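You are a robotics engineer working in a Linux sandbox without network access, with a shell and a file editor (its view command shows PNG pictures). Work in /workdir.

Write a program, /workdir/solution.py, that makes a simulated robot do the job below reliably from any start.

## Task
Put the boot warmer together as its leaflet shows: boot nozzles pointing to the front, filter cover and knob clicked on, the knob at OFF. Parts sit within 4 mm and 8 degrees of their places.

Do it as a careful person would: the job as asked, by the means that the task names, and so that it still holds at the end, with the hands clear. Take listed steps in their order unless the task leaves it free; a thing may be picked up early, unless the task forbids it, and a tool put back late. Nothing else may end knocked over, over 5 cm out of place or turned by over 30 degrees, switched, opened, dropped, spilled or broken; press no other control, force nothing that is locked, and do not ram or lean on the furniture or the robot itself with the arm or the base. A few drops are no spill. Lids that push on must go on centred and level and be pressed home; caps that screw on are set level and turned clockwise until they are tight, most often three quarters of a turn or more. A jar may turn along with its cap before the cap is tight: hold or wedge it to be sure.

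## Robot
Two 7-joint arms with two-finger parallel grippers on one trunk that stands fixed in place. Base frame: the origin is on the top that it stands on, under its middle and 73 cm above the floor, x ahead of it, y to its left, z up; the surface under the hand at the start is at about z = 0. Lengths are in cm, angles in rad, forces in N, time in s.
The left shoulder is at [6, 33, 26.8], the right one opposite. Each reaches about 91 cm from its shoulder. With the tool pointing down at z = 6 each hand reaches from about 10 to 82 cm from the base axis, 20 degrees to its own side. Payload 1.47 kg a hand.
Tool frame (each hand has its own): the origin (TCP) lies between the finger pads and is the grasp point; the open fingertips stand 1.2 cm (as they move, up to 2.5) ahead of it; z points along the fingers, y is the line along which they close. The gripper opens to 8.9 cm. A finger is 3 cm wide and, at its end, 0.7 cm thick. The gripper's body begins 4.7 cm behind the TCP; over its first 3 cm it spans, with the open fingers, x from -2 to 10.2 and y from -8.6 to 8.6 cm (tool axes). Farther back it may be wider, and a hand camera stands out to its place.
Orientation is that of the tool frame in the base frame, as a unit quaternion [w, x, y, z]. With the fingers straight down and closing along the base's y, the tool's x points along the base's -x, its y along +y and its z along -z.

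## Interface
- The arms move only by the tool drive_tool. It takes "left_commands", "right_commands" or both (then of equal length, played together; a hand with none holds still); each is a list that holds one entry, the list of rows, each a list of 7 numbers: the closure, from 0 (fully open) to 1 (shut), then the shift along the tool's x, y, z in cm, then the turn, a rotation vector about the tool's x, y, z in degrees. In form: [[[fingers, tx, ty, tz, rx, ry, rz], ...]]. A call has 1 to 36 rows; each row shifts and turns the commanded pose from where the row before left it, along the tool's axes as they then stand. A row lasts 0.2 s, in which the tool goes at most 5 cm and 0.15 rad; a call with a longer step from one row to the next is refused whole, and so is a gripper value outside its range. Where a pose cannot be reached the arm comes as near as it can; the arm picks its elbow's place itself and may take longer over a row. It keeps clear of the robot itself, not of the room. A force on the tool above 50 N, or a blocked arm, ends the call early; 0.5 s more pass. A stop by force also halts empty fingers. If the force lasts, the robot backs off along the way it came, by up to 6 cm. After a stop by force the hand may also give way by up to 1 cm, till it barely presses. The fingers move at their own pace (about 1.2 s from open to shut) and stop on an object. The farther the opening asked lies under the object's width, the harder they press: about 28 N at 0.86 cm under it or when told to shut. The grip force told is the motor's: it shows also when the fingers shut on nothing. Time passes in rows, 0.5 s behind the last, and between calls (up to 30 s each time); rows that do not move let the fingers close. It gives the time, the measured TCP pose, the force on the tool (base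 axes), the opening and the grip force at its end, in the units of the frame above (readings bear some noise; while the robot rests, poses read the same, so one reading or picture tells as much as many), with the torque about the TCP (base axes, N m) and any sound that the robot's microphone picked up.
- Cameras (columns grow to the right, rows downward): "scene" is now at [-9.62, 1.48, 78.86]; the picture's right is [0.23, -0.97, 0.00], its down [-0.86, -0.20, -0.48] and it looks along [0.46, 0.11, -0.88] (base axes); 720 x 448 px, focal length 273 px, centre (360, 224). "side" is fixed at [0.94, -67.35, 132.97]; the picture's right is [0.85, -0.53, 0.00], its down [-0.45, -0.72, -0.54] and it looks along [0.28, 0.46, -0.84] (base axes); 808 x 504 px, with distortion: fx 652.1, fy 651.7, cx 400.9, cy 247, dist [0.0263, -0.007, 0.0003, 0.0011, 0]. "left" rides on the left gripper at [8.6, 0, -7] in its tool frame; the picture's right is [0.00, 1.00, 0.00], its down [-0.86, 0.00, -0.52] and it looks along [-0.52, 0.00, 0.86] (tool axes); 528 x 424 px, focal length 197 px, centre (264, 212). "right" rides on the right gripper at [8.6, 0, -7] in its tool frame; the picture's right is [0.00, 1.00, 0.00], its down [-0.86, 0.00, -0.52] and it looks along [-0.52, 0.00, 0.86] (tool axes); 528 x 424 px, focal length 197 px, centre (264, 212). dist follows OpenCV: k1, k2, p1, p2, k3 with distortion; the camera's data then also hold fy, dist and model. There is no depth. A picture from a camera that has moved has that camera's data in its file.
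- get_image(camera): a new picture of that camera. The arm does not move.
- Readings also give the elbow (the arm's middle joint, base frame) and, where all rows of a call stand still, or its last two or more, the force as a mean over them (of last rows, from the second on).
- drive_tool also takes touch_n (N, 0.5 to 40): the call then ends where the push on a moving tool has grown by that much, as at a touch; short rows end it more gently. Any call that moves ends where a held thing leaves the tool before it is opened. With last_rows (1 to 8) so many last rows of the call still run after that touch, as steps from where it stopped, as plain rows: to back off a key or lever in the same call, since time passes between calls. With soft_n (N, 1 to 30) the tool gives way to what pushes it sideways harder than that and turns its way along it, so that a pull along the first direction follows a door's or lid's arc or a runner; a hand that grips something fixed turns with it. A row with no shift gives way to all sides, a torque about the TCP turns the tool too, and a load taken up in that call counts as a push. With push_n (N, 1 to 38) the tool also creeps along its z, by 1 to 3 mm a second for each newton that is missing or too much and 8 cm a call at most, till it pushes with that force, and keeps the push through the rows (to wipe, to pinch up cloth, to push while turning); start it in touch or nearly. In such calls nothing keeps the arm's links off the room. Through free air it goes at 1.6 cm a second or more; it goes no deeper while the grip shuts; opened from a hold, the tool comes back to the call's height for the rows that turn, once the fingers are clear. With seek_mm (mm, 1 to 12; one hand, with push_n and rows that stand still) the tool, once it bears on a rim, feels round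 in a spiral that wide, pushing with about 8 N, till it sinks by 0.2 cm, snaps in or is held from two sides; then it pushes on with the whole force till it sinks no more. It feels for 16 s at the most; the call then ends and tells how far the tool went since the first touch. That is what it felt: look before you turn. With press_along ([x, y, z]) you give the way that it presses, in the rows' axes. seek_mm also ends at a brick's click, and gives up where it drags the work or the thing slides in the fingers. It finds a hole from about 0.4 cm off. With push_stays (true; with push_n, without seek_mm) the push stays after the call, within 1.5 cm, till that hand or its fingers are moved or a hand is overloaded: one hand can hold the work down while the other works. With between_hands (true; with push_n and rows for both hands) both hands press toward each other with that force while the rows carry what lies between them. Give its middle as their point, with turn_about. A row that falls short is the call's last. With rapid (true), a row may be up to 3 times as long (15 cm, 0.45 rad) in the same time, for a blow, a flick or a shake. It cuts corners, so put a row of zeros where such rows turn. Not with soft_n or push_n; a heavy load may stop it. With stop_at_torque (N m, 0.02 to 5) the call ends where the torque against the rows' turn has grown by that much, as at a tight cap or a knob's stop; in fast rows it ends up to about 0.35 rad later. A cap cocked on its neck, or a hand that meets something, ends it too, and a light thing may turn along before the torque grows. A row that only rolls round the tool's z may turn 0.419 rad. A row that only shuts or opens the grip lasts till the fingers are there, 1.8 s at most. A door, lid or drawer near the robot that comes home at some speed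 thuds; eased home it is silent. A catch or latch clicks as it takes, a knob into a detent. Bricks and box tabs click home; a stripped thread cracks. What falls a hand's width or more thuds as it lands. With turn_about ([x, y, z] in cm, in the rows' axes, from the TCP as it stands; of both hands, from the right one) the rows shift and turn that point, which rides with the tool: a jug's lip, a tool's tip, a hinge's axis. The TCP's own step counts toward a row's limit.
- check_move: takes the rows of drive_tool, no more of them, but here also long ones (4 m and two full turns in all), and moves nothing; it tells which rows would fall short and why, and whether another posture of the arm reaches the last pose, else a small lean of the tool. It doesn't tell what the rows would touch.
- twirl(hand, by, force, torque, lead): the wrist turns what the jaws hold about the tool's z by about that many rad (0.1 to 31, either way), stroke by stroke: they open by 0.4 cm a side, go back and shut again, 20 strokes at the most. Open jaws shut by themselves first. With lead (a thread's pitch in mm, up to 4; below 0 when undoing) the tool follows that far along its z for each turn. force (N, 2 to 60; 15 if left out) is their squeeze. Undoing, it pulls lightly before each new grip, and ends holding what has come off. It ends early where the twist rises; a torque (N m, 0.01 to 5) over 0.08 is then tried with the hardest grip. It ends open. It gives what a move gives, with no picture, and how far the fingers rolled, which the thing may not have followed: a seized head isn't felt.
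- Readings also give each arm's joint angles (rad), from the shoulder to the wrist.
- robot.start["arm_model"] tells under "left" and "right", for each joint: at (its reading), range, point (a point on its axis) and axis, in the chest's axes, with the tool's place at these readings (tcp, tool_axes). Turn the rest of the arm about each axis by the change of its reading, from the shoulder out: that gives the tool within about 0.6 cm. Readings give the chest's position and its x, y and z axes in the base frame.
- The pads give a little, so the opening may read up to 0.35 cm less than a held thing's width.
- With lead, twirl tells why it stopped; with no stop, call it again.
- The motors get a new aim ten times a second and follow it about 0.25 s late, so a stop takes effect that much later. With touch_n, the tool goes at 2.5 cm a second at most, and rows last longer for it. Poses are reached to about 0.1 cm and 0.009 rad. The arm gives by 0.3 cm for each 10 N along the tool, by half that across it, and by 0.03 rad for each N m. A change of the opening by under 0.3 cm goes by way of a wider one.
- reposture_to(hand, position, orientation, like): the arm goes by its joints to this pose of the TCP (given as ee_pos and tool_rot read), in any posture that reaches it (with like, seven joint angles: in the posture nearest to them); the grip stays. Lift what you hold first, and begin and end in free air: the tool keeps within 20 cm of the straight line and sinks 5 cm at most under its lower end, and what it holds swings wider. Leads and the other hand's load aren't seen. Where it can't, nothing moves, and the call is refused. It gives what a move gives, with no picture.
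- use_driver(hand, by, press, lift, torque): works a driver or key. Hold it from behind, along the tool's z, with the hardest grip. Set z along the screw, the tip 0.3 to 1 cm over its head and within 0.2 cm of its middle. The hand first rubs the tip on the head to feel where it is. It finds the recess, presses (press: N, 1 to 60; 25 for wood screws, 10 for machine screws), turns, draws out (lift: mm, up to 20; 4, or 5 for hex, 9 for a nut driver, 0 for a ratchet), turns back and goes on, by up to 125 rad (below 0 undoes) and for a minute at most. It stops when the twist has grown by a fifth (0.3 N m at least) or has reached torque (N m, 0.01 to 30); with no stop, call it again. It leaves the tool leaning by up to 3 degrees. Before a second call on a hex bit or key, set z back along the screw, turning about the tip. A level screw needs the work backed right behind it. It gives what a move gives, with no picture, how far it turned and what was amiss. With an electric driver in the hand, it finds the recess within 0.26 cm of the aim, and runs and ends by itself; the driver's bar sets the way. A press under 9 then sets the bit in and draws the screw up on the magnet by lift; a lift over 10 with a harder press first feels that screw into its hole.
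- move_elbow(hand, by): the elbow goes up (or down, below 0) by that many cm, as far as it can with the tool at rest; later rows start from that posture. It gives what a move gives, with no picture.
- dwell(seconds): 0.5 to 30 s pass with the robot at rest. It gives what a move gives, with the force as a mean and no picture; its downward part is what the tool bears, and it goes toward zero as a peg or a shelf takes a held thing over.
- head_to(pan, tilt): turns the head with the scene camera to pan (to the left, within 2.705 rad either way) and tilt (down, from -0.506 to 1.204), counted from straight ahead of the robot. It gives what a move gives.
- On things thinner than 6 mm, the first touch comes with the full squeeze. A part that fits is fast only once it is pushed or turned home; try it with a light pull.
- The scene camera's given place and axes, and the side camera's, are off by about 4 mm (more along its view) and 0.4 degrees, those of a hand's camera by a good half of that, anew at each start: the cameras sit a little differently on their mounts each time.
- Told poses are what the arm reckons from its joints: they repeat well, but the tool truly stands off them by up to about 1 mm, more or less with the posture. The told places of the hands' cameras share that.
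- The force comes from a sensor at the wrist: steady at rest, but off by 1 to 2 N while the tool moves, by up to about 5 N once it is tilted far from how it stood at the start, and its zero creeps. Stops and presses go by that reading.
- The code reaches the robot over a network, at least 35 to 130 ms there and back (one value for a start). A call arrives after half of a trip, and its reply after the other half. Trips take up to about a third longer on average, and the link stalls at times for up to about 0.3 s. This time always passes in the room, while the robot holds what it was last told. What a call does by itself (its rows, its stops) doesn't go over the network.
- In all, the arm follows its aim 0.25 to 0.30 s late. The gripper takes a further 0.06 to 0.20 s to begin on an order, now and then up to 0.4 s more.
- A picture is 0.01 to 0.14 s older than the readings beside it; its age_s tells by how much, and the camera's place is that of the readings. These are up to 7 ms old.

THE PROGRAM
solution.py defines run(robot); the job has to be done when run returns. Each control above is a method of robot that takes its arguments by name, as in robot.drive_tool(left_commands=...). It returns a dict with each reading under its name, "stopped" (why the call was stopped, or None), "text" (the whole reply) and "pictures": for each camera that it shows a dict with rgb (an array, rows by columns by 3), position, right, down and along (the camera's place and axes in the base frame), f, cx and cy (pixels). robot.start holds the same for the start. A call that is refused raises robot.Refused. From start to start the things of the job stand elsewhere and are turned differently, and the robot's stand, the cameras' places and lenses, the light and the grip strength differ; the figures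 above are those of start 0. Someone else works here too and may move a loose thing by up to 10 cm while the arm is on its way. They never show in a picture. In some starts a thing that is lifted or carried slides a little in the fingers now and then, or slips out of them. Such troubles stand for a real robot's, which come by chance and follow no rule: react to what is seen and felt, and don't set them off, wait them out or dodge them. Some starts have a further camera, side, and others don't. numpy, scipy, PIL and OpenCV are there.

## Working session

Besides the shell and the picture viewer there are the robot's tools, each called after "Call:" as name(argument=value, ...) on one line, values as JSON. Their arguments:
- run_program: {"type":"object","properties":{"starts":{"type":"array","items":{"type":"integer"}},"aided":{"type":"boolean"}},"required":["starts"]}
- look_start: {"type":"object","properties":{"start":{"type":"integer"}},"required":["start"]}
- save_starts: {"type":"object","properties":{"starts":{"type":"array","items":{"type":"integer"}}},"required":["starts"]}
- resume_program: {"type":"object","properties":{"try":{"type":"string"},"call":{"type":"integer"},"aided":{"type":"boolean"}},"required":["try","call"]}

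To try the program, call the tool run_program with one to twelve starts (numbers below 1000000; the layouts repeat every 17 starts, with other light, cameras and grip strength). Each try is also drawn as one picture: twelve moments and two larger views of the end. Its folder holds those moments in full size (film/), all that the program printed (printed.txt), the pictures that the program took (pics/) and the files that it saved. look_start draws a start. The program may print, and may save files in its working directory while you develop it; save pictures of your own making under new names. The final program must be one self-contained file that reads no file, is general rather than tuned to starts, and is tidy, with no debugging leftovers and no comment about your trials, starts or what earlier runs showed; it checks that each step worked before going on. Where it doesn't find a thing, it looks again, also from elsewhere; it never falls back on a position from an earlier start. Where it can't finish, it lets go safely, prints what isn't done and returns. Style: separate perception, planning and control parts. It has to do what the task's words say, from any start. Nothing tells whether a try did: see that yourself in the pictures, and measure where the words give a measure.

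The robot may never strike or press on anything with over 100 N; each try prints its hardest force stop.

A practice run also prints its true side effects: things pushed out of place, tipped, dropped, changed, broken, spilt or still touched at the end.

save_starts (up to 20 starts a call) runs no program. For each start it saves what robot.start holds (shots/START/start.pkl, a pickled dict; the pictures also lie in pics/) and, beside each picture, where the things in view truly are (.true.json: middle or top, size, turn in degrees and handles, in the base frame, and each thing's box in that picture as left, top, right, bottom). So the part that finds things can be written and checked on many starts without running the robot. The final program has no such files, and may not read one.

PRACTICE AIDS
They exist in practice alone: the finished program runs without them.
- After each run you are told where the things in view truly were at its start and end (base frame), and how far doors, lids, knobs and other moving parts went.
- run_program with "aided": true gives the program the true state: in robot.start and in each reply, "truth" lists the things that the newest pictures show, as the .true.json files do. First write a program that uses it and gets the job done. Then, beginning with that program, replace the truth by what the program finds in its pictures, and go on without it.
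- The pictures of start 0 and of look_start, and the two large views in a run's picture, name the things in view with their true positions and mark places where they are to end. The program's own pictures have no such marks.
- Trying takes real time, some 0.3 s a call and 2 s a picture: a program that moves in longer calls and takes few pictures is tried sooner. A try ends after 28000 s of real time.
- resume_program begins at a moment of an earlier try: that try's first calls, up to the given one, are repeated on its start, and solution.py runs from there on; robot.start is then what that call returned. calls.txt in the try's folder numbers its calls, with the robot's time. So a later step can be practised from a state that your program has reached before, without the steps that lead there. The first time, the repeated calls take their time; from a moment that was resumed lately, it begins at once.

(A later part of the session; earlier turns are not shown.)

Call:
run_program(starts=[34,35,36,37,38,40,41,42,43,45,46,49], aided=true)

```text
start 34: the program ran to its end; ended at 819 s after 443 calls; force stops 0; side effects: none; picture: runs/015_start34/film.png
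truly, at the start (base frame, cm): boot tube middle [35.2, 55.4, 2.1], turned 162.0 degrees; boot tube middle [46.5, -18.3, 6.6], turned 61.0 degrees; boot tube middle [52.1, 31.8, 6.6], turned -54.0 degrees; boot tube middle [46.8, -32.4, 6.6], turned -164.0 degrees; boot nozzle middle [38.0, 41.0, 4.7], turned -90.0 degrees; glove tube middle [34.1, 28.6, 6.0], turned 112.0 degrees; glove paddle middle [32.8, 21.3, 6.0], turned -61.0 degrees; boot nozzle middle [38.0, -37.0, 4.7], turned -90.0 degrees; glove tube middle [57.8, -22.5, 4.8], turned 78.0 degrees; glove paddle middle [64.7, -36.8, 1.3], turned -103.0 degrees; air filter middle [27.4, 36.5, 3.7], turned -90.0 degrees; drip trough middle [22.5, -26.5, 2.4], turned -34.0 degrees; filter cover middle [27.4, 25.0, 2.3], turned -90.0 degrees; timer knob middle [26.7, -39.2, 2.2], turned -65.0 degrees; boot warmer base middle [34.4, 2.0, 5.3], turned -90.0 degrees; boot warmer board middle [37.9, 2.0, 1.4], turned -90.0 degrees
truly, at the end (base frame, cm): boot tube middle [40.9, -3.2, 20.0], turned 0.0 degrees; boot tube middle [41.0, 7.2, 11.4], turned 90.0 degrees; boot tube middle [41.1, 7.2, 20.0], turned -90.0 degrees; boot tube middle [41.0, -3.2, 11.4], turned -90.0 degrees; boot nozzle middle [39.2, 7.3, 26.7], turned -90.0 degrees; glove tube middle [35.4, 14.2, 10.8], turned 180.0 degrees; glove paddle middle [35.5, 14.1, 18.2], turned -90.0 degrees; boot nozzle middle [39.0, -3.2, 26.7], turned -91.0 degrees; glove tube middle [35.4, -10.2, 10.8], turned 90.0 degrees; glove paddle middle [35.4, -10.2, 18.2], turned -90.0 degrees; air filter middle [34.0, 6.2, 7.3], turned -90.0 degrees; drip trough middle [27.7, 2.1, 8.4], turned 90.0 degrees; filter cover middle [33.9, 6.2, 9.3], turned -90.0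 degrees; timer knob middle [33.9, -3.2, 9.2], turned -90.0 degrees; ball holder middle [10.9, -68.0, 1.3], turned -90.0 degrees; dryer ball middle [28.2, -61.1, 2.6], turned -176.0 degrees
The boot warmer is put together.
[106 views, 1682s, cpu 170s]

start 35: the program ran to its end; ended at 689 s after 387 calls; force stops 0; side effects: none; picture: runs/015_start35/film.png
truly, at the start (base frame, cm): boot tube middle [49.5, -5.6, 6.6], turned -174.0 degrees; boot tube middle [36.3, -61.5, 2.1], turned -2.0 degrees; boot tube middle [48.5, 13.2, 6.6], turned -26.0 degrees; boot tube middle [48.8, -29.5, 6.6], turned 31.0 degrees; boot nozzle middle [38.0, 31.0, 4.7], turned -90.0 degrees; glove tube middle [36.1, 10.9, 6.0], turned -157.0 degrees; glove paddle middle [29.3, 37.5, 4.8], turned 32.0 degrees; boot nozzle middle [38.0, -47.0, 4.7], turned -90.0 degrees; glove tube middle [18.8, -27.7, 4.8], turned -51.0 degrees; glove paddle middle [49.9, -18.8, 6.0], turned 61.0 degrees; air filter middle [27.4, 26.5, 3.7], turned -90.0 degrees; drip trough middle [21.6, -38.5, 2.4], turned -148.0 degrees; filter cover middle [28.9, 15.1, 2.3], turned -113.0 degrees; timer knob middle [27.8, -51.0, 2.2], turned 120.0 degrees; boot warmer base middle [34.4, -8.0, 5.3], turned -90.0 degrees; boot warmer board middle [37.9, -8.0, 1.4], turned -90.0 degrees
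truly, at the end (base frame, cm): boot tube middle [40.7, -3.3, 11.4], turned 180.0 degrees; boot tube middle [40.7, -13.7, 20.0], turned -180.0 degrees; boot tube middle [40.6, -3.2, 20.0], turned 0.0 degrees; boot tube middle [40.8, -13.7, 11.4], turned 90.0 degrees; boot nozzle middle [38.8, -13.7, 26.7], turned -90.0 degrees; glove tube middle [35.1, 3.7, 10.8], turned -89.0 degrees; glove paddle middle [35.1, 3.7, 18.2], turned 91.0 degrees; boot nozzle middle [38.7, -3.3, 26.7], turned -90.0 degrees; glove tube middle [35.2, -20.7, 10.8], turned 179.0 degrees; glove paddle middle [35.2, -20.7, 18.2], turned 90.0 degrees; air filter middle [33.6, -4.2, 7.3], turned -89.0 degrees; drip trough middle [27.3, -8.4, 8.4], turned -90.0 degrees; filter cover middle [33.6, -4.3, 9.3], turned -90.0 degrees; timer knob middle [33.6, -13.7, 9.2], turned -92.0 degrees; dryer ball middle [28.2, -71.1, 2.6], turned -176.0 degrees; ball holder middle [10.9, -78.0, 1.3], turned -90.0 degrees
Setback: the drip trough isn't as it was.
The boot warmer is put together.
[94 views, 1461s, cpu 118s]

start 36: the program ran to its end; ended at 677 s after 388 calls; force stops 0; side effects: none; picture: runs/015_start36/film.png
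truly, at the start (base frame, cm): boot tube middle [57.8, 34.2, 5.4], turned -13.0 degrees; boot tube middle [19.0, -9.0, 5.4], turned -152.0 degrees; boot tube middle [48.6, 23.7, 6.6], turned -70.0 degrees; boot tube middle [38.3, -45.6, 5.4], turned -18.0 degrees; boot nozzle middle [38.0, 41.0, 4.7], turned -90.0 degrees; glove tube middle [50.6, 14.6, 6.0], turned 92.0 degrees; glove paddle middle [17.2, 25.7, 4.8], turned 117.0 degrees; boot nozzle middle [38.0, -37.0, 4.7], turned -90.0 degrees; glove tube middle [19.5, -23.9, 4.8], turned 98.0 degrees; glove paddle middle [44.4, -17.9, 6.0], turned -48.0 degrees; air filter middle [27.4, 36.5, 3.7], turned -90.0 degrees; drip trough middle [26.7, -25.3, 2.4], turned -90.0 degrees; filter cover middle [27.6, 23.4, 2.3], turned -141.0 degrees; timer knob middle [26.7, -39.2, 2.2], turned -65.0 degrees; boot warmer base middle [34.4, 2.0, 5.3], turned -90.0 degrees; boot warmer board middle [37.9, 2.0, 1.4], turned -90.0 degrees
truly, at the end (base frame, cm): boot tube middle [41.0, -3.2, 11.4], turned -89.0 degrees; boot tube middle [41.0, -3.2, 20.0], turned -179.0 degrees; boot tube middle [41.0, 7.2, 11.4], turned -90.0 degrees; boot tube middle [41.1, 7.2, 20.0], turned 91.0 degrees; boot nozzle middle [39.1, -3.2, 26.7], turned -89.0 degrees; glove tube middle [35.4, 14.2, 10.8], turned 90.0 degrees; glove paddle middle [35.4, -10.2, 18.2], turned 91.0 degrees; boot nozzle middle [39.1, 7.2, 26.7], turned -89.0 degrees; glove tube middle [35.4, -10.2, 10.8], turned 1.0 degrees; glove paddle middle [35.4, 14.2, 18.2], turned 90.0 degrees; air filter middle [34.0, 6.2, 7.3], turned -90.0 degrees; drip trough middle [27.6, 2.1, 8.4], turned -90.0 degrees; filter cover middle [33.9, 6.2, 9.3], turned -90.0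 degrees; timer knob middle [33.9, -3.2, 9.2], turned -90.0 degrees; ball holder middle [10.9, -68.0, 1.3], turned -90.0 degrees; dryer ball middle [28.2, -61.1, 2.6], turned -176.0 degrees
The boot warmer is put together.
[90 views, 1427s, cpu 126s]

start 37: the program ran to its end; ended at 1010 s after 524 calls; force stops 0; side effects: none; picture: runs/015_start37/film.png
truly, at the start (base frame, cm): boot tube middle [45.9, 38.2, 6.6], turned -15.0 degrees; boot tube middle [34.4, -20.0, 6.6], turned -79.0 degrees; boot tube middle [62.6, 47.7, 2.1], turned 106.0 degrees; boot tube middle [27.2, -35.9, 5.4], turned 152.0 degrees; boot nozzle middle [38.0, 51.0, 4.7], turned -90.0 degrees; glove tube middle [15.2, 25.5, 1.5], turned -95.0 degrees; glove paddle middle [18.7, 36.5, 4.8], turned 77.0 degrees; boot nozzle middle [38.0, -27.0, 4.7], turned -90.0 degrees; glove tube middle [51.7, -2.9, 6.0], turned 82.0 degrees; glove paddle middle [60.5, -22.9, 1.3], turned -98.0 degrees; air filter middle [27.4, 46.5, 3.7], turned -90.0 degrees; drip trough middle [19.4, -3.8, 1.9], turned -84.0 degrees; filter cover middle [27.4, 35.0, 2.3], turned -90.0 degrees; timer knob middle [25.8, -27.9, 2.2], turned 112.0 degrees; boot warmer base middle [34.4, 12.0, 5.3], turned -90.0 degrees; boot warmer board middle [37.9, 12.0, 1.4], turned -90.0 degrees
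truly, at the end (base frame, cm): boot tube middle [41.0, 17.2, 11.4], turned 0.0 degrees; boot tube middle [41.0, 6.8, 11.4], turned -90.0 degrees; boot tube middle [41.0, 6.8, 20.0], turned 180.0 degrees; boot tube middle [40.9, 17.2, 20.0], turned 91.0 degrees; boot nozzle middle [39.0, 17.2, 26.7], turned -89.0 degrees; glove tube middle [35.4, -0.2, 10.8], turned 90.0 degrees; glove paddle middle [35.5, 24.2, 18.2], turned 91.0 degrees; boot nozzle middle [39.0, 6.9, 26.7], turned -90.0 degrees; glove tube middle [35.4, 24.2, 10.8], turned -90.0 degrees; glove paddle middle [35.4, -0.1, 18.2], turned -90.0 degrees; air filter middle [33.9, 16.2, 7.3], turned -90.0 degrees; drip trough middle [27.6, 12.1, 8.4], turned -90.0 degrees; filter cover middle [33.9, 16.2, 9.3], turned 90.0 degrees; timer knob middle [33.9, 6.8, 9.2], turned -90.0 degrees; ball holder middle [10.9, -58.0, 1.3], turned -90.0 degrees; dryer ball middle [28.7, -59.7, 2.6], turned 137.0 degrees
The boot warmer is put together.
[131 views, 2018s, cpu 211s]

start 38: the program ran to its end; ended at 678 s after 373 calls; force stops 0; side effects: none; picture: runs/015_start38/film.png
truly, at the start (base frame, cm): boot tube middle [35.2, 30.1, 6.6], turned -61.0 degrees; boot tube middle [48.1, -14.6, 6.6], turned -81.0 degrees; boot tube middle [48.9, 14.3, 6.6], turned 131.0 degrees; boot tube middle [31.6, -23.5, 6.6], turned -23.0 degrees; boot nozzle middle [38.0, 41.0, 4.7], turned -90.0 degrees; glove tube middle [21.9, 39.9, 6.0], turned -123.0 degrees; glove paddle middle [18.1, 16.7, 4.8], turned -54.0 degrees; boot nozzle middle [38.0, -37.0, 4.7], turned -90.0 degrees; glove tube middle [46.7, -33.4, 6.0], turned -117.0 degrees; glove paddle middle [53.2, -25.4, 6.0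], turned -120.0 degrees; air filter middle [27.4, 36.5, 3.7], turned -90.0 degrees; drip trough middle [18.0, -23.1, 2.1], turned 163.0 degrees; filter cover middle [27.5, 20.5, 2.3], turned -178.0 degrees; timer knob middle [29.6, -39.4, 2.2], turned -117.0 degrees; boot warmer base middle [34.4, 2.0, 5.3], turned -90.0 degrees; boot warmer board middle [37.9, 2.0, 1.4], turned -90.0 degrees
truly, at the end (base frame, cm): boot tube middle [41.0, 7.1, 20.0], turned -90.0 degrees; boot tube middle [41.0, 7.2, 11.4], turned -90.0 degrees; boot tube middle [41.0, -3.2, 11.4], turned 90.0 degrees; boot tube middle [40.9, -3.3, 20.0], turned 0.0 degrees; boot nozzle middle [39.1, 7.2, 26.7], turned -90.0 degrees; glove tube middle [35.4, -10.2, 10.8], turned 90.0 degrees; glove paddle middle [35.4, -10.2, 18.2], turned -90.0 degrees; boot nozzle middle [39.0, -3.3, 26.7], turned -90.0 degrees; glove tube middle [35.4, 14.2, 10.8], turned -91.0 degrees; glove paddle middle [35.4, 14.3, 18.2], turned -91.0 degrees; air filter middle [33.9, 6.3, 7.3], turned -90.0 degrees; drip trough middle [27.7, 2.0, 8.4], turned 90.0 degrees; filter cover middle [33.9, 6.2, 9.3], turned 90.0 degrees; timer knob middle [33.9, -3.2, 9.2], turned -90.0 degrees; ball holder middle [10.9, -68.0, 1.3], turned -90.0 degrees; dryer ball middle [28.2, -61.1, 2.6], turned -176.0 degrees
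The boot warmer is put together.
[84 views, 1516s, cpu 123s]

start 40: the program ran to its end; ended at 664 s after 367 calls; force stops 0; side effects: bd stem0 is still touched; picture: runs/015_start40/film.png
truly, at the start (base frame, cm): boot tube middle [46.3, 31.5, 6.6], turned -126.0 degrees; boot tube middle [49.1, -28.7, 6.6], turned 13.0 degrees; boot tube middle [11.0, 20.7, 2.1], turned -168.0 degrees; boot tube middle [49.5, -36.0, 6.6], turned -149.0 degrees; boot nozzle middle [38.0, 41.0, 4.7], turned -90.0 degrees; glove tube middle [21.5, 33.0, 6.0], turned -116.0 degrees; glove paddle middle [26.0, 52.3, 1.3], turned -3.0 degrees; boot nozzle middle [38.0, -37.0, 4.7], turned -90.0 degrees; glove tube middle [57.4, -33.7, 4.8], turned 119.0 degrees; glove paddle middle [26.3, -19.5, 6.0], turned -124.0 degrees; air filter middle [27.4, 36.5, 3.7], turned -90.0 degrees; drip trough middle [17.1, -18.6, 1.2], turned 90.0 degrees; filter cover middle [27.4, 25.0, 2.3], turned -90.0 degrees; timer knob middle [26.7, -39.2, 2.2], turned -65.0 degrees; boot warmer base middle [34.4, 2.0, 5.3], turned -90.0 degrees; boot warmer board middle [37.9, 2.0, 1.4], turned -90.0 degrees
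truly, at the end (base frame, cm): boot tube middle [41.0, 7.2, 20.0], turned 180.0 degrees; boot tube middle [41.0, -3.3, 11.4], turned 90.0 degrees; boot tube middle [40.9, -3.3, 20.0], turned 0.0 degrees; boot tube middle [41.0, 7.2, 11.4], turned -90.0 degrees; boot nozzle middle [39.1, 7.2, 26.7], turned -90.0 degrees; glove tube middle [18.1, 33.2, 4.7], turned -90.0 degrees; glove paddle middle [26.0, 52.3, 1.3], turned -3.0 degrees; boot nozzle middle [39.0, -3.3, 26.7], turned -91.0 degrees; glove tube middle [35.3, 14.1, 10.8], turned 90.0 degrees; glove paddle middle [26.3, -19.5, 6.0], turned -124.0 degrees; air filter middle [33.8, 6.1, 7.3], turned -90.0 degrees; drip trough middle [27.6, 1.9, 8.4], turned 90.0 degrees; filter cover middle [33.9, 6.1, 9.3], turned -90.0 degrees; timer knob middle [33.9, -3.3, 9.2], turned -87.0 degrees; ball holder middle [10.9, -68.0, 1.3], turned -90.0 degrees; dryer ball middle [28.2, -61.1, 2.6], turned -176.0 degrees
Setback: a catch has come undone.
Setback: the right hand finds no way.
Stopped because there is no room to set the glove tube down. Not done: right glove tube, left glove paddle, right glove paddle.
[87 views, 1467s, cpu 176s]

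start 41: the program ran to its end; ended at 734 s after 421 calls; force stops 0; side effects: none; picture: runs/015_start41/film.png
truly, at the start (base frame, cm): boot tube middle [47.6, 38.6, 6.6], turned 141.0 degrees; boot tube middle [44.3, -27.8, 6.6], turned -53.0 degrees; boot tube middle [49.8, 16.2, 6.6], turned -114.0 degrees; boot tube middle [52.0, -27.0, 6.6], turned -5.0 degrees; boot nozzle middle [38.0, 41.0, 4.7], turned -90.0 degrees; glove tube middle [57.4, 38.2, 4.8], turned -106.0 degrees; glove paddle middle [48.5, 7.7, 6.0], turned 171.0 degrees; boot nozzle middle [38.0, -37.0, 4.7], turned -90.0 degrees; glove tube middle [26.0, -47.0, 4.8], turned -44.0 degrees; glove paddle middle [52.8, -37.1, 6.0], turned 147.0 degrees; air filter middle [27.4, 36.5, 3.7], turned -90.0 degrees; drip trough middle [22.3, -25.0, 2.4], turned -55.0 degrees; filter cover middle [29.2, 24.5, 2.3], turned -123.0 degrees; timer knob middle [28.9, -41.2, 2.2], turned -94.0 degrees; boot warmer base middle [34.4, 2.0, 5.3], turned -90.0 degrees; boot warmer board middle [37.9, 2.0, 1.4], turned -90.0 degrees
truly, at the end (base frame, cm): boot tube middle [41.1, -3.3, 20.0], turned 91.0 degrees; boot tube middle [41.1, -3.3, 11.4], turned 1.0 degrees; boot tube middle [40.9, 7.1, 20.0], turned -90.0 degrees; boot tube middle [40.9, 7.1, 11.4], turned 1.0 degrees; boot nozzle middle [38.9, 7.1, 26.7], turned -90.0 degrees; glove tube middle [35.3, 14.0, 10.8], turned -89.0 degrees; glove paddle middle [35.5, -10.3, 18.2], turned 90.0 degrees; boot nozzle middle [39.2, -3.3, 26.7], turned -89.0 degrees; glove tube middle [35.6, -10.4, 10.8], turned -90.0 degrees; glove paddle middle [35.3, 14.0, 18.2], turned -89.0 degrees; air filter middle [33.9,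 6.0, 7.3], turned -89.0 degrees; drip trough middle [27.6, 1.7, 8.4], turned -90.0 degrees; filter cover middle [33.8, 6.0, 9.3], turned -89.0 degrees; timer knob middle [34.0, -3.4, 9.2], turned -91.0 degrees; ball holder middle [10.9, -68.0, 1.3], turned -90.0 degrees; dryer ball middle [28.2, -61.1, 2.6], turned -176.0 degrees
Setback: the drip trough isn't as it was.
Setback: the boot tube didn't come up.
The boot warmer is put together.
[105 views, 1557s, cpu 129s]

start 42: the program ran to its end; ended at 769 s after 437 calls; force stops 0; side effects: none; picture: runs/015_start42/film.png
truly, at the start (base frame, cm): boot tube middle [50.6, 15.1, 6.6], turned -79.0 degrees; boot tube middle [46.0, -31.5, 6.6], turned 38.0 degrees; boot tube middle [34.4, 16.6, 6.6], turned 0.0 degrees; boot tube middle [50.6, -6.6, 6.6], turned -14.0 degrees; boot nozzle middle [38.0, 36.0, 4.7], turned -90.0 degrees; glove tube middle [35.3, 26.7, 6.0], turned 14.0 degrees; glove paddle middle [32.9, 44.4, 4.8], turned -65.0 degrees; boot nozzle middle [38.0, -42.0, 4.7], turned -90.0 degrees; glove tube middle [48.5, -12.7, 6.0], turned -95.0 degrees; glove paddle middle [59.4, -35.0, 1.3], turned 68.0 degrees; air filter middle [26.9, 33.0, 3.7], turned 83.0 degrees; drip trough middle [23.4, -29.4, 2.4], turned 33.0 degrees; filter cover middle [27.4, 20.0, 2.3], turned -90.0 degrees; timer knob middle [26.7, -44.2, 2.2], turned -65.0 degrees; dryer ball middle [36.0, -70.2, 2.6], turned -35.0 degrees; dryer ball middle [28.2, -66.1, 2.6], turned -176.0 degrees
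truly, at the end (base frame, cm): boot tube middle [41.0, 2.2, 20.0], turned -90.0 degrees; boot tube middle [41.0, -8.2, 11.4], turned 90.0 degrees; boot tube middle [41.0, -8.2, 20.0], turned 0.0 degrees; boot tube middle [41.0, 2.2, 11.4], turned 0.0 degrees; boot nozzle middle [39.1, 2.3, 26.7], turned -90.0 degrees; glove tube middle [35.4, 9.2, 10.8], turned 90.0 degrees; glove paddle middle [35.5, 9.2, 18.2], turned -90.0 degrees; boot nozzle middle [39.1, -8.2, 26.7], turned -90.0 degrees; glove tube middle [35.4, -15.2, 10.8], turned -90.0 degrees; glove paddle middle [35.4, -15.2, 18.2], turned 90.0 degrees; air filter middle [34.0, 1.2, 7.3], turned 90.0 degrees; drip trough middle [27.6, -2.9, 8.4], turned 90.0 degrees; filter cover middle [33.9, 1.2, 9.3], turned -90.0 degrees; timer knob middle [33.9, -8.2, 9.2], turned -88.0 degrees; dryer ball middle [28.2, -66.1, 2.6], turned -176.0 degrees; ball holder middle [10.9, -73.0, 1.3], turned -90.0 degrees
Setback: the right hand didn't get through: stopped in row 2 (right hand): the held thing left the tool; the commanded pose is now the measured one.
The boot warmer is put together.
[104 views, 1688s, cpu 154s]

start 43: the program ran to its end; ended at 894 s after 523 calls; force stops 0; side effects: none; picture: runs/015_start43/film.png
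truly, at the start (base frame, cm): boot tube middle [56.3, 39.5, 5.4], turned -92.0 degrees; boot tube middle [58.1, -15.2, 5.4], turned -162.0 degrees; boot tube middle [50.2, 14.6, 6.6], turned -3.0 degrees; boot tube middle [11.6, -24.2, 2.1], turned -93.0 degrees; boot nozzle middle [38.0, 51.0, 4.7], turned -90.0 degrees; glove tube middle [33.5, 43.1, 6.0], turned -179.0 degrees; glove paddle middle [36.1, 58.5, 4.8], turned 21.0 degrees; boot nozzle middle [38.0, -27.0, 4.7], turned -90.0 degrees; glove tube middle [33.7, -15.5, 6.0], turned 167.0 degrees; glove paddle middle [49.8, -6.7, 6.0], turned -178.0 degrees; air filter middle [27.4, 46.5, 3.7], turned -90.0 degrees; drip trough middle [16.6, -12.0, 2.0], turned 144.0 degrees; filter cover middle [27.4, 35.0, 2.3], turned -90.0 degrees; timer knob middle [26.7, -29.2, 2.2], turned -65.0 degrees; dryer ball middle [36.0, -55.2, 2.6], turned -35.0 degrees; boot warmer base middle [34.4, 12.0, 5.3], turned -90.0 degrees
truly, at the end (base frame, cm): boot tube middle [41.1, 6.9, 11.4], turned -90.0 degrees; boot tube middle [41.1, 17.2, 20.0], turned -90.0 degrees; boot tube middle [41.1, 17.2, 11.4], turned 0.0 degrees; boot tube middle [41.1, 6.8, 20.0], turned 180.0 degrees; boot nozzle middle [39.2, 17.1, 26.7], turned -90.0 degrees; glove tube middle [35.5, 24.2, 10.8], turned -180.0 degrees; glove paddle middle [35.5, 24.1, 18.2], turned 90.0 degrees; boot nozzle middle [39.2, 6.9, 26.7], turned -90.0 degrees; glove tube middle [35.4, -0.1, 10.8], turned -180.0 degrees; glove paddle middle [35.4, -0.1, 18.2], turned 91.0 degrees; air filter middle [33.9, 16.3, 7.3], turned -90.0 degrees; drip trough middle [27.7, 12.0, 8.4], turned -90.0 degrees; filter cover middle [33.9, 16.2, 9.3], turned 90.0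 degrees; timer knob middle [33.9, 6.8, 9.2], turned -90.0 degrees; ball holder middle [10.9, -58.0, 1.3], turned -90.0 degrees; dryer ball middle [28.7, -59.7, 2.6], turned 137.0 degrees
Setback: the left hand didn't get through: stopped in row 1 (left hand): the held thing left the tool; the commanded pose is now the measured one.
Setback: a catch has come undone.
The boot warmer is put together.
[135 views, 1867s, cpu 165s]

start 45: the program ran to its end; ended at 914 s after 482 calls; force stops 0; side effects: none; picture: runs/015_start45/film.png
truly, at the start (base frame, cm): boot tube middle [44.0, 22.3, 6.6], turned -91.0 degrees; boot tube middle [25.3, -24.3, 6.6], turned -163.0 degrees; boot tube middle [53.2, 37.1, 6.6], turned -26.0 degrees; boot tube middle [32.1, -45.3, 5.4], turned 4.0 degrees; boot nozzle middle [38.0, 41.0, 4.7], turned -90.0 degrees; glove tube middle [35.2, 23.8, 6.0], turned -15.0 degrees; glove paddle middle [30.1, 54.5, 1.3], turned -23.0 degrees; boot nozzle middle [38.0, -37.0, 4.7], turned -90.0 degrees; glove tube middle [17.3, -4.2, 4.8], turned -117.0 degrees; glove paddle middle [33.2, -21.3, 6.0], turned -100.0 degrees; air filter middle [27.4, 36.5, 3.7], turned -90.0 degrees; drip trough middle [19.0, -41.1, 2.1], turned -124.0 degrees; filter cover middle [27.4, 25.0, 2.3], turned -90.0 degrees; timer knob middle [29.6, -40.2, 2.2], turned 172.0 degrees; boot warmer base middle [34.4, 2.0, 5.3], turned -90.0 degrees; boot warmer board middle [37.9, 2.0, 1.4], turned -90.0 degrees
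truly, at the end (base frame, cm): boot tube middle [40.9, 7.2, 11.4], turned -90.0 degrees; boot tube middle [40.9, 7.2, 20.0], turned -180.0 degrees; boot tube middle [41.0, -3.2, 11.4], turned -90.0 degrees; boot tube middle [41.0, -3.2, 20.0], turned 91.0 degrees; boot nozzle middle [39.1, -3.2, 26.7], turned -89.0 degrees; glove tube middle [35.4, 14.2, 10.8], turned 90.0 degrees; glove paddle middle [35.4, -10.2, 18.2], turned -90.0 degrees; boot nozzle middle [39.0, 7.2, 26.7], turned -90.0 degrees; glove tube middle [35.4, -10.2, 10.8], turned -180.0 degrees; glove paddle middle [35.4, 14.1, 18.2], turned -90.0 degrees; air filter middle [33.8, 6.2, 7.3], turned -90.0 degrees; drip trough middle [27.6, 2.0, 8.4], turned -90.0 degrees; filter cover middle [33.9, 6.2, 9.3], turned -90.0 degrees; timer knob middle [33.9, -3.2, 9.2], turned -90.0 degrees; ball holder middle [10.9, -68.0, 1.3], turned -90.0 degrees; dryer ball middle [28.2, -61.1, 2.6], turned -176.0 degrees
Setback: the timer knob isn't as it was.
Setback: the fingers met something by the timer knob.
Setback: the timer knob isn't as it was.
Setback: the timer knob isn't as it was.
The boot warmer is put together.
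[120 views, 1796s, cpu 200s]

start 46: the program ran to its end; ended at 839 s after 464 calls; force stops 0; side effects: none; picture: runs/015_start46/film.png
truly, at the start (base frame, cm): boot tube middle [49.5, 20.8, 6.6], turned 31.0 degrees; boot tube middle [47.2, -61.7, 6.6], turned 170.0 degrees; boot tube middle [10.6, -6.2, 2.1], turned 112.0 degrees; boot tube middle [50.5, -29.7, 6.6], turned 97.0 degrees; boot nozzle middle [38.0, 21.0, 4.7], turned -90.0 degrees; glove tube middle [22.0, 21.0, 6.0], turned 170.0 degrees; glove paddle middle [34.3, 6.0, 6.0], turned -168.0 degrees; boot nozzle middle [38.0, -57.0, 4.7], turned -90.0 degrees; glove tube middle [33.3, -37.0, 6.0], turned -67.0 degrees; glove paddle middle [16.8, -27.8, 4.8], turned -89.0 degrees; air filter middle [27.4, 16.5, 3.7], turned -90.0 degrees; drip trough middle [17.6, -50.9, 2.1], turned 15.0 degrees; filter cover middle [27.4, 5.0, 2.3], turned -90.0 degrees; timer knob middle [26.7, -59.2, 2.2], turned -65.0 degrees; boot warmer base middle [34.4, -18.0, 5.3], turned -90.0 degrees; boot warmer board middle [37.9, -18.0, 1.4], turned -90.0 degrees
truly, at the end (base frame, cm): boot tube middle [40.6, -12.7, 20.0], turned 2.0 degrees; boot tube middle [40.9, -23.1, 11.4], turned -179.0 degrees; boot tube middle [40.8, -23.1, 20.0], turned 1.0 degrees; boot tube middle [40.6, -12.7, 11.4], turned 91.0 degrees; boot nozzle middle [38.9, -23.2, 26.7], turned -89.0 degrees; glove tube middle [35.5, -30.2, 10.8], turned 92.0 degrees; glove paddle middle [34.8, -5.8, 18.2], turned -88.0 degrees; boot nozzle middle [38.7, -12.8, 26.7], turned -88.0 degrees; glove tube middle [34.8, -5.8, 10.8], turned 2.0 degrees; glove paddle middle [35.6, -30.3, 18.2], turned 92.0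 degrees; air filter middle [33.6, -13.8, 7.3], turned -88.0 degrees; drip trough middle [27.3, -18.2, 8.4], turned 91.0 degrees; filter cover middle [33.6, -13.8, 9.3], turned -88.0 degrees; timer knob middle [33.8, -23.2, 9.2], turned -89.0 degrees
Setback: the filter cover isn't as it was.
Setback: a catch has come undone.
The boot warmer is put together.
[112 views, 1716s, cpu 150s]

start 49: the program ran to its end; ended at 915 s after 506 calls; force stops 0; side effects: none; picture: runs/015_start49/film.png
truly, at the start (base frame, cm): boot tube middle [34.9, 39.7, 5.4], turned 5.0 degrees; boot tube middle [18.4, -43.7, 5.4], turned 121.0 degrees; boot tube middle [49.5, -6.8, 6.6], turned 83.0 degrees; boot tube middle [35.1, -55.5, 5.4], turned -169.0 degrees; boot nozzle middle [38.0, 31.0, 4.7], turned -90.0 degrees; glove tube middle [17.2, 19.9, 4.8], turned -154.0 degrees; glove paddle middle [63.6, 16.1, 1.3], turned 102.0 degrees; boot nozzle middle [38.0, -47.0, 4.7], turned -90.0 degrees; glove tube middle [16.4, -26.9, 1.5], turned 124.0 degrees; glove paddle middle [47.2, -38.4, 6.0], turned -81.0 degrees; air filter middle [27.4, 26.5, 3.7], turned -90.0 degrees; drip trough middle [26.7, -35.3, 2.4], turned -90.0 degrees; filter cover middle [27.4, 15.0, 2.3], turned -90.0 degrees; timer knob middle [29.5, -49.3, 2.2], turned 151.0 degrees; boot warmer base middle [34.4, -8.0, 5.3], turned -90.0 degrees; boot warmer board middle [37.9, -8.0, 1.4], turned -90.0 degrees
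truly, at the end (base frame, cm): boot tube middle [41.1, -2.7, 20.0], turned -90.0 degrees; boot tube middle [41.0, -13.1, 20.0], turned 179.0 degrees; boot tube middle [41.0, -2.8, 11.4], turned 90.0 degrees; boot tube middle [41.0, -13.1, 11.4], turned -90.0 degrees; boot nozzle middle [39.1, -13.1, 26.7], turned -91.0 degrees; glove tube middle [35.4, 4.2, 10.8], turned 90.0 degrees; glove paddle middle [35.4, -20.1, 18.2], turned 90.0 degrees; boot nozzle middle [39.2, -2.8, 26.7], turned -90.0 degrees; glove tube middle [35.4, -20.2, 10.8], turned 90.0 degrees; glove paddle middle [35.4, 4.1, 18.2], turned -90.0 degrees; air filter middle [33.9, -3.8, 7.3], turned -90.0 degrees; drip trough middle [27.6, -8.0, 8.4], turned -90.0 degrees; filter cover middle [33.9, -3.8, 9.3], turned -90.0 degrees; timer knob middle [33.9, -13.2, 9.2], turned -92.0 degrees; dryer ball middle [28.2, -71.1, 2.6], turned -176.0 degrees; ball holder middle [10.9, -78.0, 1.3], turned -90.0 degrees
Setback: the drip trough isn't as it was.
The boot warmer is put together.
[121 views, 1892s, cpu 200s]
```

```bash
cd /workdir && grep -n "PLAN\|RECOVER\|pop\|snap\|thud\|REFUSED" runs/015_start40/log.txt | cut -c1-220
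```

```text
19:PLAN air filter #47 24s: left air filter [27.4 36.4  3.7] cost 5.3 w 6.6 slant 15/15 pt [-1.   0.   4.9] goal [33.9  6.2  4.7] back False
34:PLAN filter cover #66 1s: right filter cover [27.4 25.   2.3] cost 1.2 w 3.0 slant 0/0 pt [0.  0.  1.2] goal [34.   6.1  8.2] back False
43:    #86 t156 r touch_n=5 [33.85  6.19 11.34] F [ 0.4  0.9 -1.8] gap 3.0 snap TOUCH
46:    #88 t159 r  [33.85  6.19 11.34] F [0.  0.1 0.4] gap 4.4 pop 
50:RECOVER #90 a catch has come undone [34.45  2.03  8.14]
54:PLAN filter cover #96 1s: right filter cover [33.9  6.2  9.3] cost 0.9 w 3.0 slant 0/0 pt [0.  0.  1.2] goal [33.9  6.2  8.1] back False
58:    #103 t181 r  [33.86  6.29 11.3 ] F [-2.6  0.1  1.3] gap 3.0 snap 
60:    #105 t183 r  [34.09  6.22 15.73] F [-0.2 -0.5 -0.3] gap 3.0 pop 
66:    #110 t191 r touch_n=10 [33.82  6.2  11.28] F [0.3 0.  0.9] gap 3.0 snap TOUCH
71:PLAN knob #113 1s: right timer knob [ 26.7 -39.2   2.1] cost 1.9 w 3.1 slant 15/15 pt [-0.4  0.4  1.2] goal [34.  -3.3  8.2] back False
80:    #130 t219 r touch_n=5 [33.9  -3.26 11.19] F [ 0.2  0.2 -1.6] gap 3.03 snap TOUCH
86:PLAN drip trough #134 2s: right drip trough [ 17.2 -18.7   1.2] cost 3.1 w 4.4 slant 15/15 pt [0.  0.1 2.3] goal [27.5  1.8  7.1] back False
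101:PLAN left lower boot tube #154 19s: right boot tube [ 49.6 -36.    6.6] cost 0.6 w 4.2 slant 0/0 pt [0.  0.  8.4] goal [41.   7.2  5.9] back False
116:PLAN right lower boot tube #173 4s: right boot tube [ 49.2 -28.7   6.6] cost 0.4 w 4.2 slant 0/0 pt [0.  0.  8.4] goal [41.  -3.3  5.9] back False
132:PLAN left upper boot tube #192 3s: left boot tube [46.3 31.5  6.6] cost 0.4 w 4.2 slant 0/0 pt [0.  0.  8.4] goal [40.9  7.1 14.5] back False
149:PLAN right upper boot tube #215 2s: DRAG left boot tube [11.  20.6  2.1] cost 0.6 w 0 slant 45/45 pt [3.6 0.6 5.6] goal [17.  17.8  2.1] back False
153:PLAN right upper boot tube #221 2s: DRAG left boot tube [11.  20.6  2.1] cost 0.6 w 0 slant 45/45 pt [3.6 0.6 5.6] goal [17.  17.9  2.1] back False
161:PLAN right upper boot tube #242 2s: left boot tube [11.7 16.7  2.1] cost 3.8 w 4.2 slant 45/45 pt [0.3 0.  8.7] goal [41.1 -3.3 14.6] back False
183:PLAN left boot nozzle #283 1s: left boot nozzle [38.  41.   4.7] cost 0.6 w 4.6 slant 0/0 pt [0.1 0.  4.7] goal [41.   7.  23.2] back False
199:PLAN right boot nozzle #302 1s: right boot nozzle [ 38.  -37.    4.7] cost 0.7 w 4.6 slant 0/0 pt [0.1 0.  4.7] goal [41.  -3.4 23.2] back False
215:PLAN left glove tube #324 13s: right glove tube [ 57.5 -33.7   4.8] cost 1.6 w 3.0 slant 15/15 pt [0.  0.1 4. ] goal [35.3 14.1  6. ] back False
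234:PLAN right glove tube #351 2s: right glove tube [21.5 32.9  6. ] cost 2.1 w 3.0 slant 30/30 pt [0.  0.  7.2] goal [ 35.4 -10.3   5.9] back False
239:RECOVER #360 the right hand finds no way None
```

View /workdir/runs/015_start40/film.png

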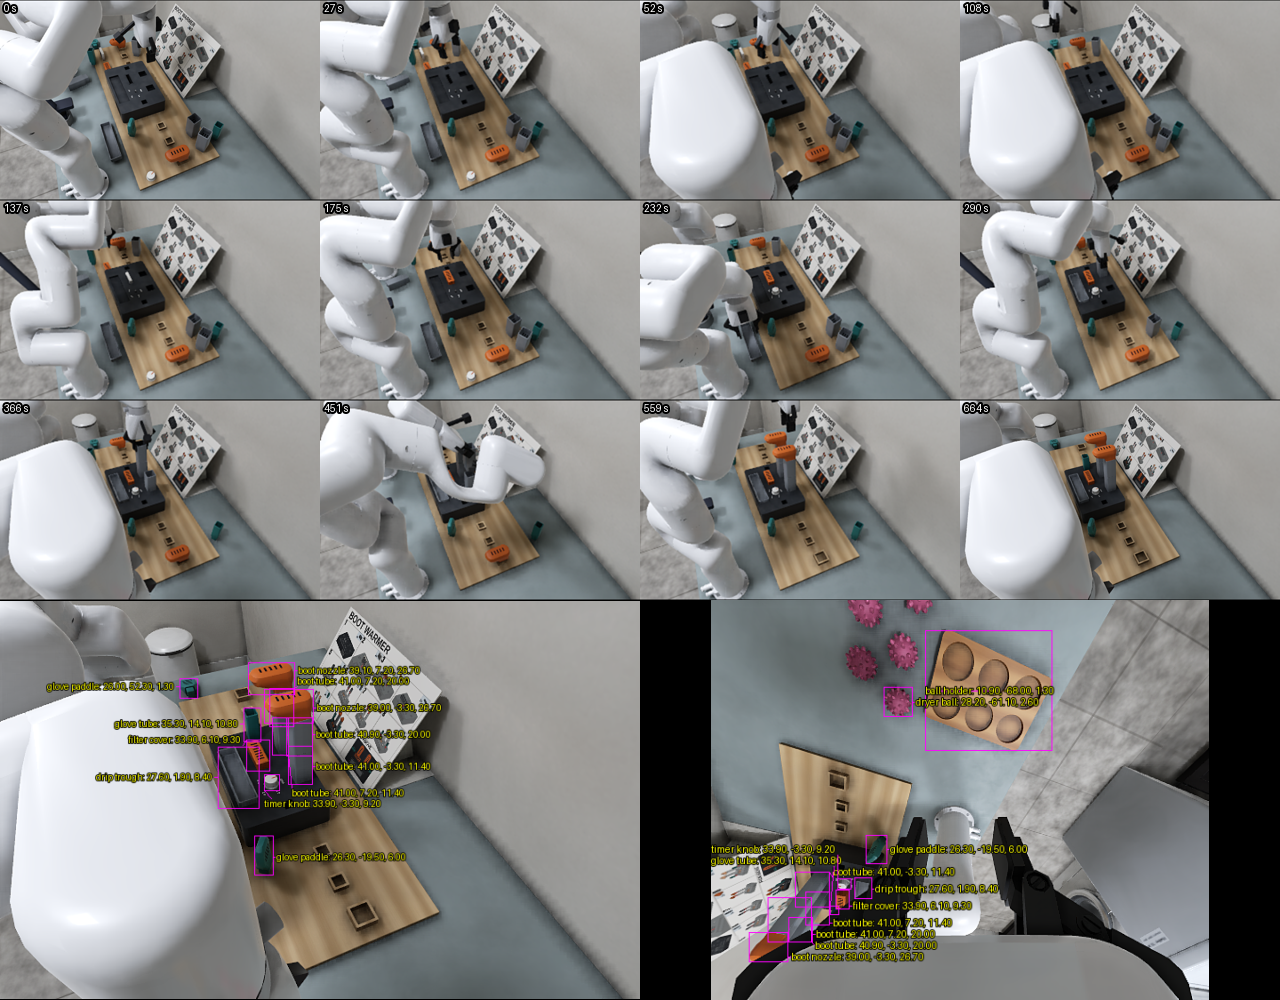

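```bash
cd /workdir && sed -n '34,70p;149,182p;234,270p' runs/015_start40/log.txt | cut -c1-250; tail -25 runs/015_start40/calls.txt | cut -c1-200
```

```text
PLAN filter cover #66 1s: right filter cover [27.4 25.   2.3] cost 1.2 w 3.0 slant 0/0 pt [0.  0.  1.2] goal [34.   6.1  8.2] back False
  polish filter cover v24 at [27.4 25.1  2.3] q 0.79 n 147 moved [0.1  0.23] err [-0.    0.06  0.  ] yaw 0/0 tilt 0.0/0
  polish filter cover v24,25 at [27.4 25.1  2.3] q 0.84 n 347 moved [0.03 0.14] err [ 0.02  0.06 -0.  ] yaw 0/0 tilt 0.0/0
    #77 t143 r touch_n=6 [27.37 25.01  4.26] F [ 0.5 -0.3  0.1] gap 4.4  
  grip gap 3.0 F [-0.1 -0.3  0.3]
  held filter cover v26 q 0.89 n 219 in tool [0.09 0.1  0.05] [-0.1 -0.1  0.1] err [0.04 0.06 0.03] yaw 0/0 tilt 0.5/0
  base v26 q 0.88 n 431 at [34.43  2.03  1.13] 0.10 [[34.4, 2.0, 5.3]]
  insert: home [33.84  6.15 11.25]
    #85 t154 r touch_n=5 [33.78  6.17 13.44] F [-0.2 -0.3  0. ] gap 3.0  
    #86 t156 r touch_n=5 [33.85  6.19 11.34] F [ 0.4  0.9 -1.8] gap 3.0 snap TOUCH
    #87 t158 r touch_n=10 [33.85  6.19 11.34] F [-0.3  0.   0.7] gap 3.0  TOUCH
  inserted 0
    #88 t159 r  [33.85  6.19 11.34] F [0.  0.1 0.4] gap 4.4 pop 
  base v27 q 0.85 n 387 at [34.45  2.03  1.14] 0.09 [[34.4, 2.0, 5.3]]
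  standing filter cover v27 q 0.86 n 145 moved [ 0.02 -0.02  0.  ] [ 0.  -0.   0.3] err [ 0.07  0.02 -0.06] yaw 0/0 tilt 0.0/0
  misfit filter cover 0.06
RECOVER #90 a catch has come undone [34.45  2.03  8.14]
INSPECT [34.45  2.03  8.14]
  base v28,29,30 q 0.82 n 1450 at [34.41  2.    1.12] 0.03 [[34.4, 2.0, 5.3]]
  polish filter cover v28,29,30 at [33.9  6.2  9.3] q 0.77 n 356 moved [0.08 0.47] err [ 0.    0.01 -0.01] yaw 1/0 tilt 0.0/0
PLAN filter cover #96 1s: right filter cover [33.9  6.2  9.3] cost 0.9 w 3.0 slant 0/0 pt [0.  0.  1.2] goal [33.9  6.2  8.1] back False
  polish filter cover v31 at [34.   6.2  9.3] q 0.85 n 146 moved [0.06 0.22] err [0.06 0.03 0.  ] yaw 0/0 tilt 0.0/0
  polish filter cover v31,32 at [34.   6.2  9.3] q 0.87 n 350 moved [0.03 0.07] err [0.08 0.05 0.  ] yaw 0/0 tilt 0.1/0
    #102 t180 r touch_n=6 [34.01  6.3  11.26] F [ 0.  -0.4  0.3] gap 4.4  
    #103 t181 r  [33.86  6.29 11.3 ] F [-2.6  0.1  1.3] gap 3.0 snap 
  grip gap 3.0 F [-2.6  0.   1.3]
    #105 t183 r  [34.09  6.22 15.73] F [-0.2 -0.5 -0.3] gap 3.0 pop 
  held filter cover v33 q 0.85 n 230 in tool [-0.01  0.16  0.02] [-0.4  0.2 -0. ] err [0.1  0.06 0.05] yaw 0/0 tilt 0.4/1
  base v33 q 0.87 n 430 at [34.44  1.94  1.16] 0.17 [[34.4, 1.9, 5.3]]
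  insert: home [33.78  6.17 11.24]
    #108 t187 r touch_n=5 [33.74  6.23 13.51] F [-0.2 -0.2  0. ] gap 3.0  
    #109 t190 r touch_n=5 [33.73  6.19 11.66] F [ 0.  -0.1  1. ] gap 3.0  TOUCH
    #110 t191 r touch_n=10 [33.82  6.2  11.28] F [0.3 0.  0.9] gap 3.0 snap TOUCH
  inserted 0
  base v34 q 0.86 n 391 at [34.43  1.92  1.16] 0.18 [[34.4, 1.9, 5.3]]
  standing filter cover v34 q 0.85 n 146 moved [ 0.01 -0.02  0.  ] [ 0.1  0.  -0.2] err [ 0.03  0.01 -0.05] yaw 0/0 tilt 0.1/0
  misfit filter cover 0.06
PLAN right upper boot tube #215 2s: DRAG left boot tube [11.  20.6  2.1] cost 0.6 w 0 slant 45/45 pt [3.6 0.6 5.6] goal [17.  17.8  2.1] back False
INSPECT [11.   20.62  2.07]
  base v55,56,57 q 0.73 n 265 at [34.5   1.92  1.13] 0.27 [[34.4, 1.9, 5.3]]
  polish boot tube v55,56,57 at [11.  20.6  2.1] q 0.69 n 250 moved [0.03 0.58] err [ 0.   -0.06 -0.03] yaw 140/-78 tilt 90.0/90
PLAN right upper boot tube #221 2s: DRAG left boot tube [11.  20.6  2.1] cost 0.6 w 0 slant 45/45 pt [3.6 0.6 5.6] goal [17.  17.9  2.1] back False
  polish boot tube v58 at [11.  20.6  2.1] q 0.65 n 114 moved [0.05 0.27] err [ 0.05 -0.07 -0.03] yaw -162/-78 tilt 90.1/90
  polish boot tube v58,59 at [11.  20.7  2. ] q 0.71 n 279 moved [0.08 0.06] err [ 0.01 -0.01 -0.05] yaw -153/-78 tilt 90.1/90
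    #229 t388 l touch_n=2 [11.31 20.13  6.91] F [0.1 0.  0.7] gap 0.0  TOUCH
    #230 t390 l push_n=5 [11.99 16.16  6.92] F [-1.3  1.   4.9] gap 0.0  
INSPECT [11.7  16.7   2.07]
  base v60,61,62 q 0.63 n 429 at [34.49  1.87  1.21] 0.22 [[34.4, 1.9, 5.3]]
  polish boot tube v60,61,62 at [11.7 16.7  2.1] q 0.66 n 258 moved [0.04 0.19] err [ 0.06 -0.11 -0.03] yaw 154/-78 tilt 90.0/90
PLAN right upper boot tube #242 2s: left boot tube [11.7 16.7  2.1] cost 3.8 w 4.2 slant 45/45 pt [0.3 0.  8.7] goal [41.1 -3.3 14.6] back False
  polish boot tube v63 at [11.7 16.7  2.1] q 0.62 n 150 moved [0.04 0.09] err [ 0.05 -0.08 -0.03] yaw -172/-78 tilt 90.0/90
  polish boot tube v63,64 at [11.6 16.7  2.1] q 0.70 n 331 moved [0.02 0.07] err [ 0.04 -0.08 -0.02] yaw 167/-78 tilt 90.1/90
    #255 t435 l touch_n=6 [ 7.12 15.72  3.68] F [-0.5  0.   0. ] gap 5.55  
  grip gap 4.14 F [-0.2 -0.1  0. ]
  held boot tube v65 q 0.68 n 233 in tool [0.16 0.06 0.13] [-0.2  2.1 -0. ] err [ 0.14 -0.12  0.04] yaw -180/90 tilt 1.9/0
  base v65 q 0.63 n 20 at [34.34  1.67  1.21] 0.28 [[34.4, 1.9, 5.3]]
  standing boot tube v65 q 0.00 n 0 moved [0. 0. 0.] [0. 0. 0.] err [ 0.11 -0.01  0.01] yaw 90/179 tilt 0.0/0
  held boot tube v66,67 q 0.75 n 304 in tool [-0.06 -0.01 -0.08] [-0.  -2.2  0.1] err [ 0.   -0.11  0.08] yaw -180/90 tilt 2.0/2
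  base v66,67 q 0.69 n 102 at [34.38  1.77  1.21] 0.17 [[34.4, 1.9, 5.3]]
  standing boot tube v66,67 q 0.55 n 114 moved [-0.1  -0.11  0.09] [-0.2 -0.  -0.1] err [ 0.01 -0.12  0.1 ] yaw 90/179 tilt 0.1/0
  insert: home [39.32 -3.38 24.54]
    #270 t459 l touch_n=5 [39.33 -3.29 27.4 ] F [-0.4  0.  -0.7] gap 4.14  
    #271 t462 l touch_n=5 [39.3  -3.45 24.6 ] F [-0.9  0.3  0.7] gap 4.14  TOUCH
    #272 t464 l touch_n=10 [39.27 -3.45 24.59] F [-0.8  0.1  0.7] gap 4.14  TOUCH
  inserted 0.04794088409621011
  base v68 q 0.88 n 114 at [34.37  1.67  1.2 ] 0.26 [[34.4, 1.9, 5.3]]
  standing boot tube v68 q 0.72 n 140 moved [-0.09 -0.1  -0.  ] [-0.1  0.3 -0.2] err [ 0.03 -0.11  0.01] yaw 180/90 tilt 0.4/0
  misfit right upper boot tube 0.67
  base v69,70,71 q 0.69 n 559 at [34.39  1.74  1.22] 0.20 [[34.4, 1.9, 5.3]]
  standing boot tube v69,70,71 q 0.68 n 384 moved [0.08 0.07 0.01] [-0.2 -0.5  0.1] err [ 0.1  -0.07  0.03] yaw -180/90 tilt 0.5/0
  misfit right upper boot tube 0.08
PLAN right glove tube #351 2s: right glove tube [21.5 32.9  6. ] cost 2.1 w 3.0 slant 30/30 pt [0.  0.  7.2] goal [ 35.4 -10.3   5.9] back False
  polish glove tube v85 at [21.3 33.   5.9] q 0.73 n 99 moved [0.24 0.47] err [-0.21 -0.01 -0.14] yaw 64/-26 tilt 0.4/0
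  polish glove tube v85,86 at [21.3 33.   5.9] q 0.77 n 234 moved [0.09 0.39] err [-0.16 -0.03 -0.07] yaw 64/-26 tilt 0.3/0
    #357 t617 r touch_n=6 [22.2  32.48  9.97] F [-0.6 -0.7  0.6] gap 4.37  
  grip gap 2.96 F [-0.6 -0.8  1.3]
RECOVER #360 the right hand finds no way None
    #361 t653 r touch_n=4 [22.2  32.65  9.96] F [-0.7 -0.7  1.7] gap 2.96  TOUCH
343 586.4 s get_image
344 588.9 s drive_tool
345 591.0 s drive_tool
346 592.5 s drive_tool
347 600.3 s drive_tool
348 601.6 s drive_tool
349 602.8 s drive_tool
350 604.8 s drive_tool
351 604.9 s get_image
352 607.8 s drive_tool
353 610.7 s reposture_to
354 610.8 s get_image
355 612.4 s drive_tool
356 612.5 s get_image
357 616.8 s drive_tool
358 618.2 s drive_tool
359 619.0 s drive_tool
360 620.4 s drive_tool
361 653.3 s drive_tool
362 654.5 s drive_tool
363 656.5 s drive_tool
364 658.5 s reposture_to
365 660.2 s reposture_to
366 662.1 s reposture_to
367 664.1 s reposture_to
```

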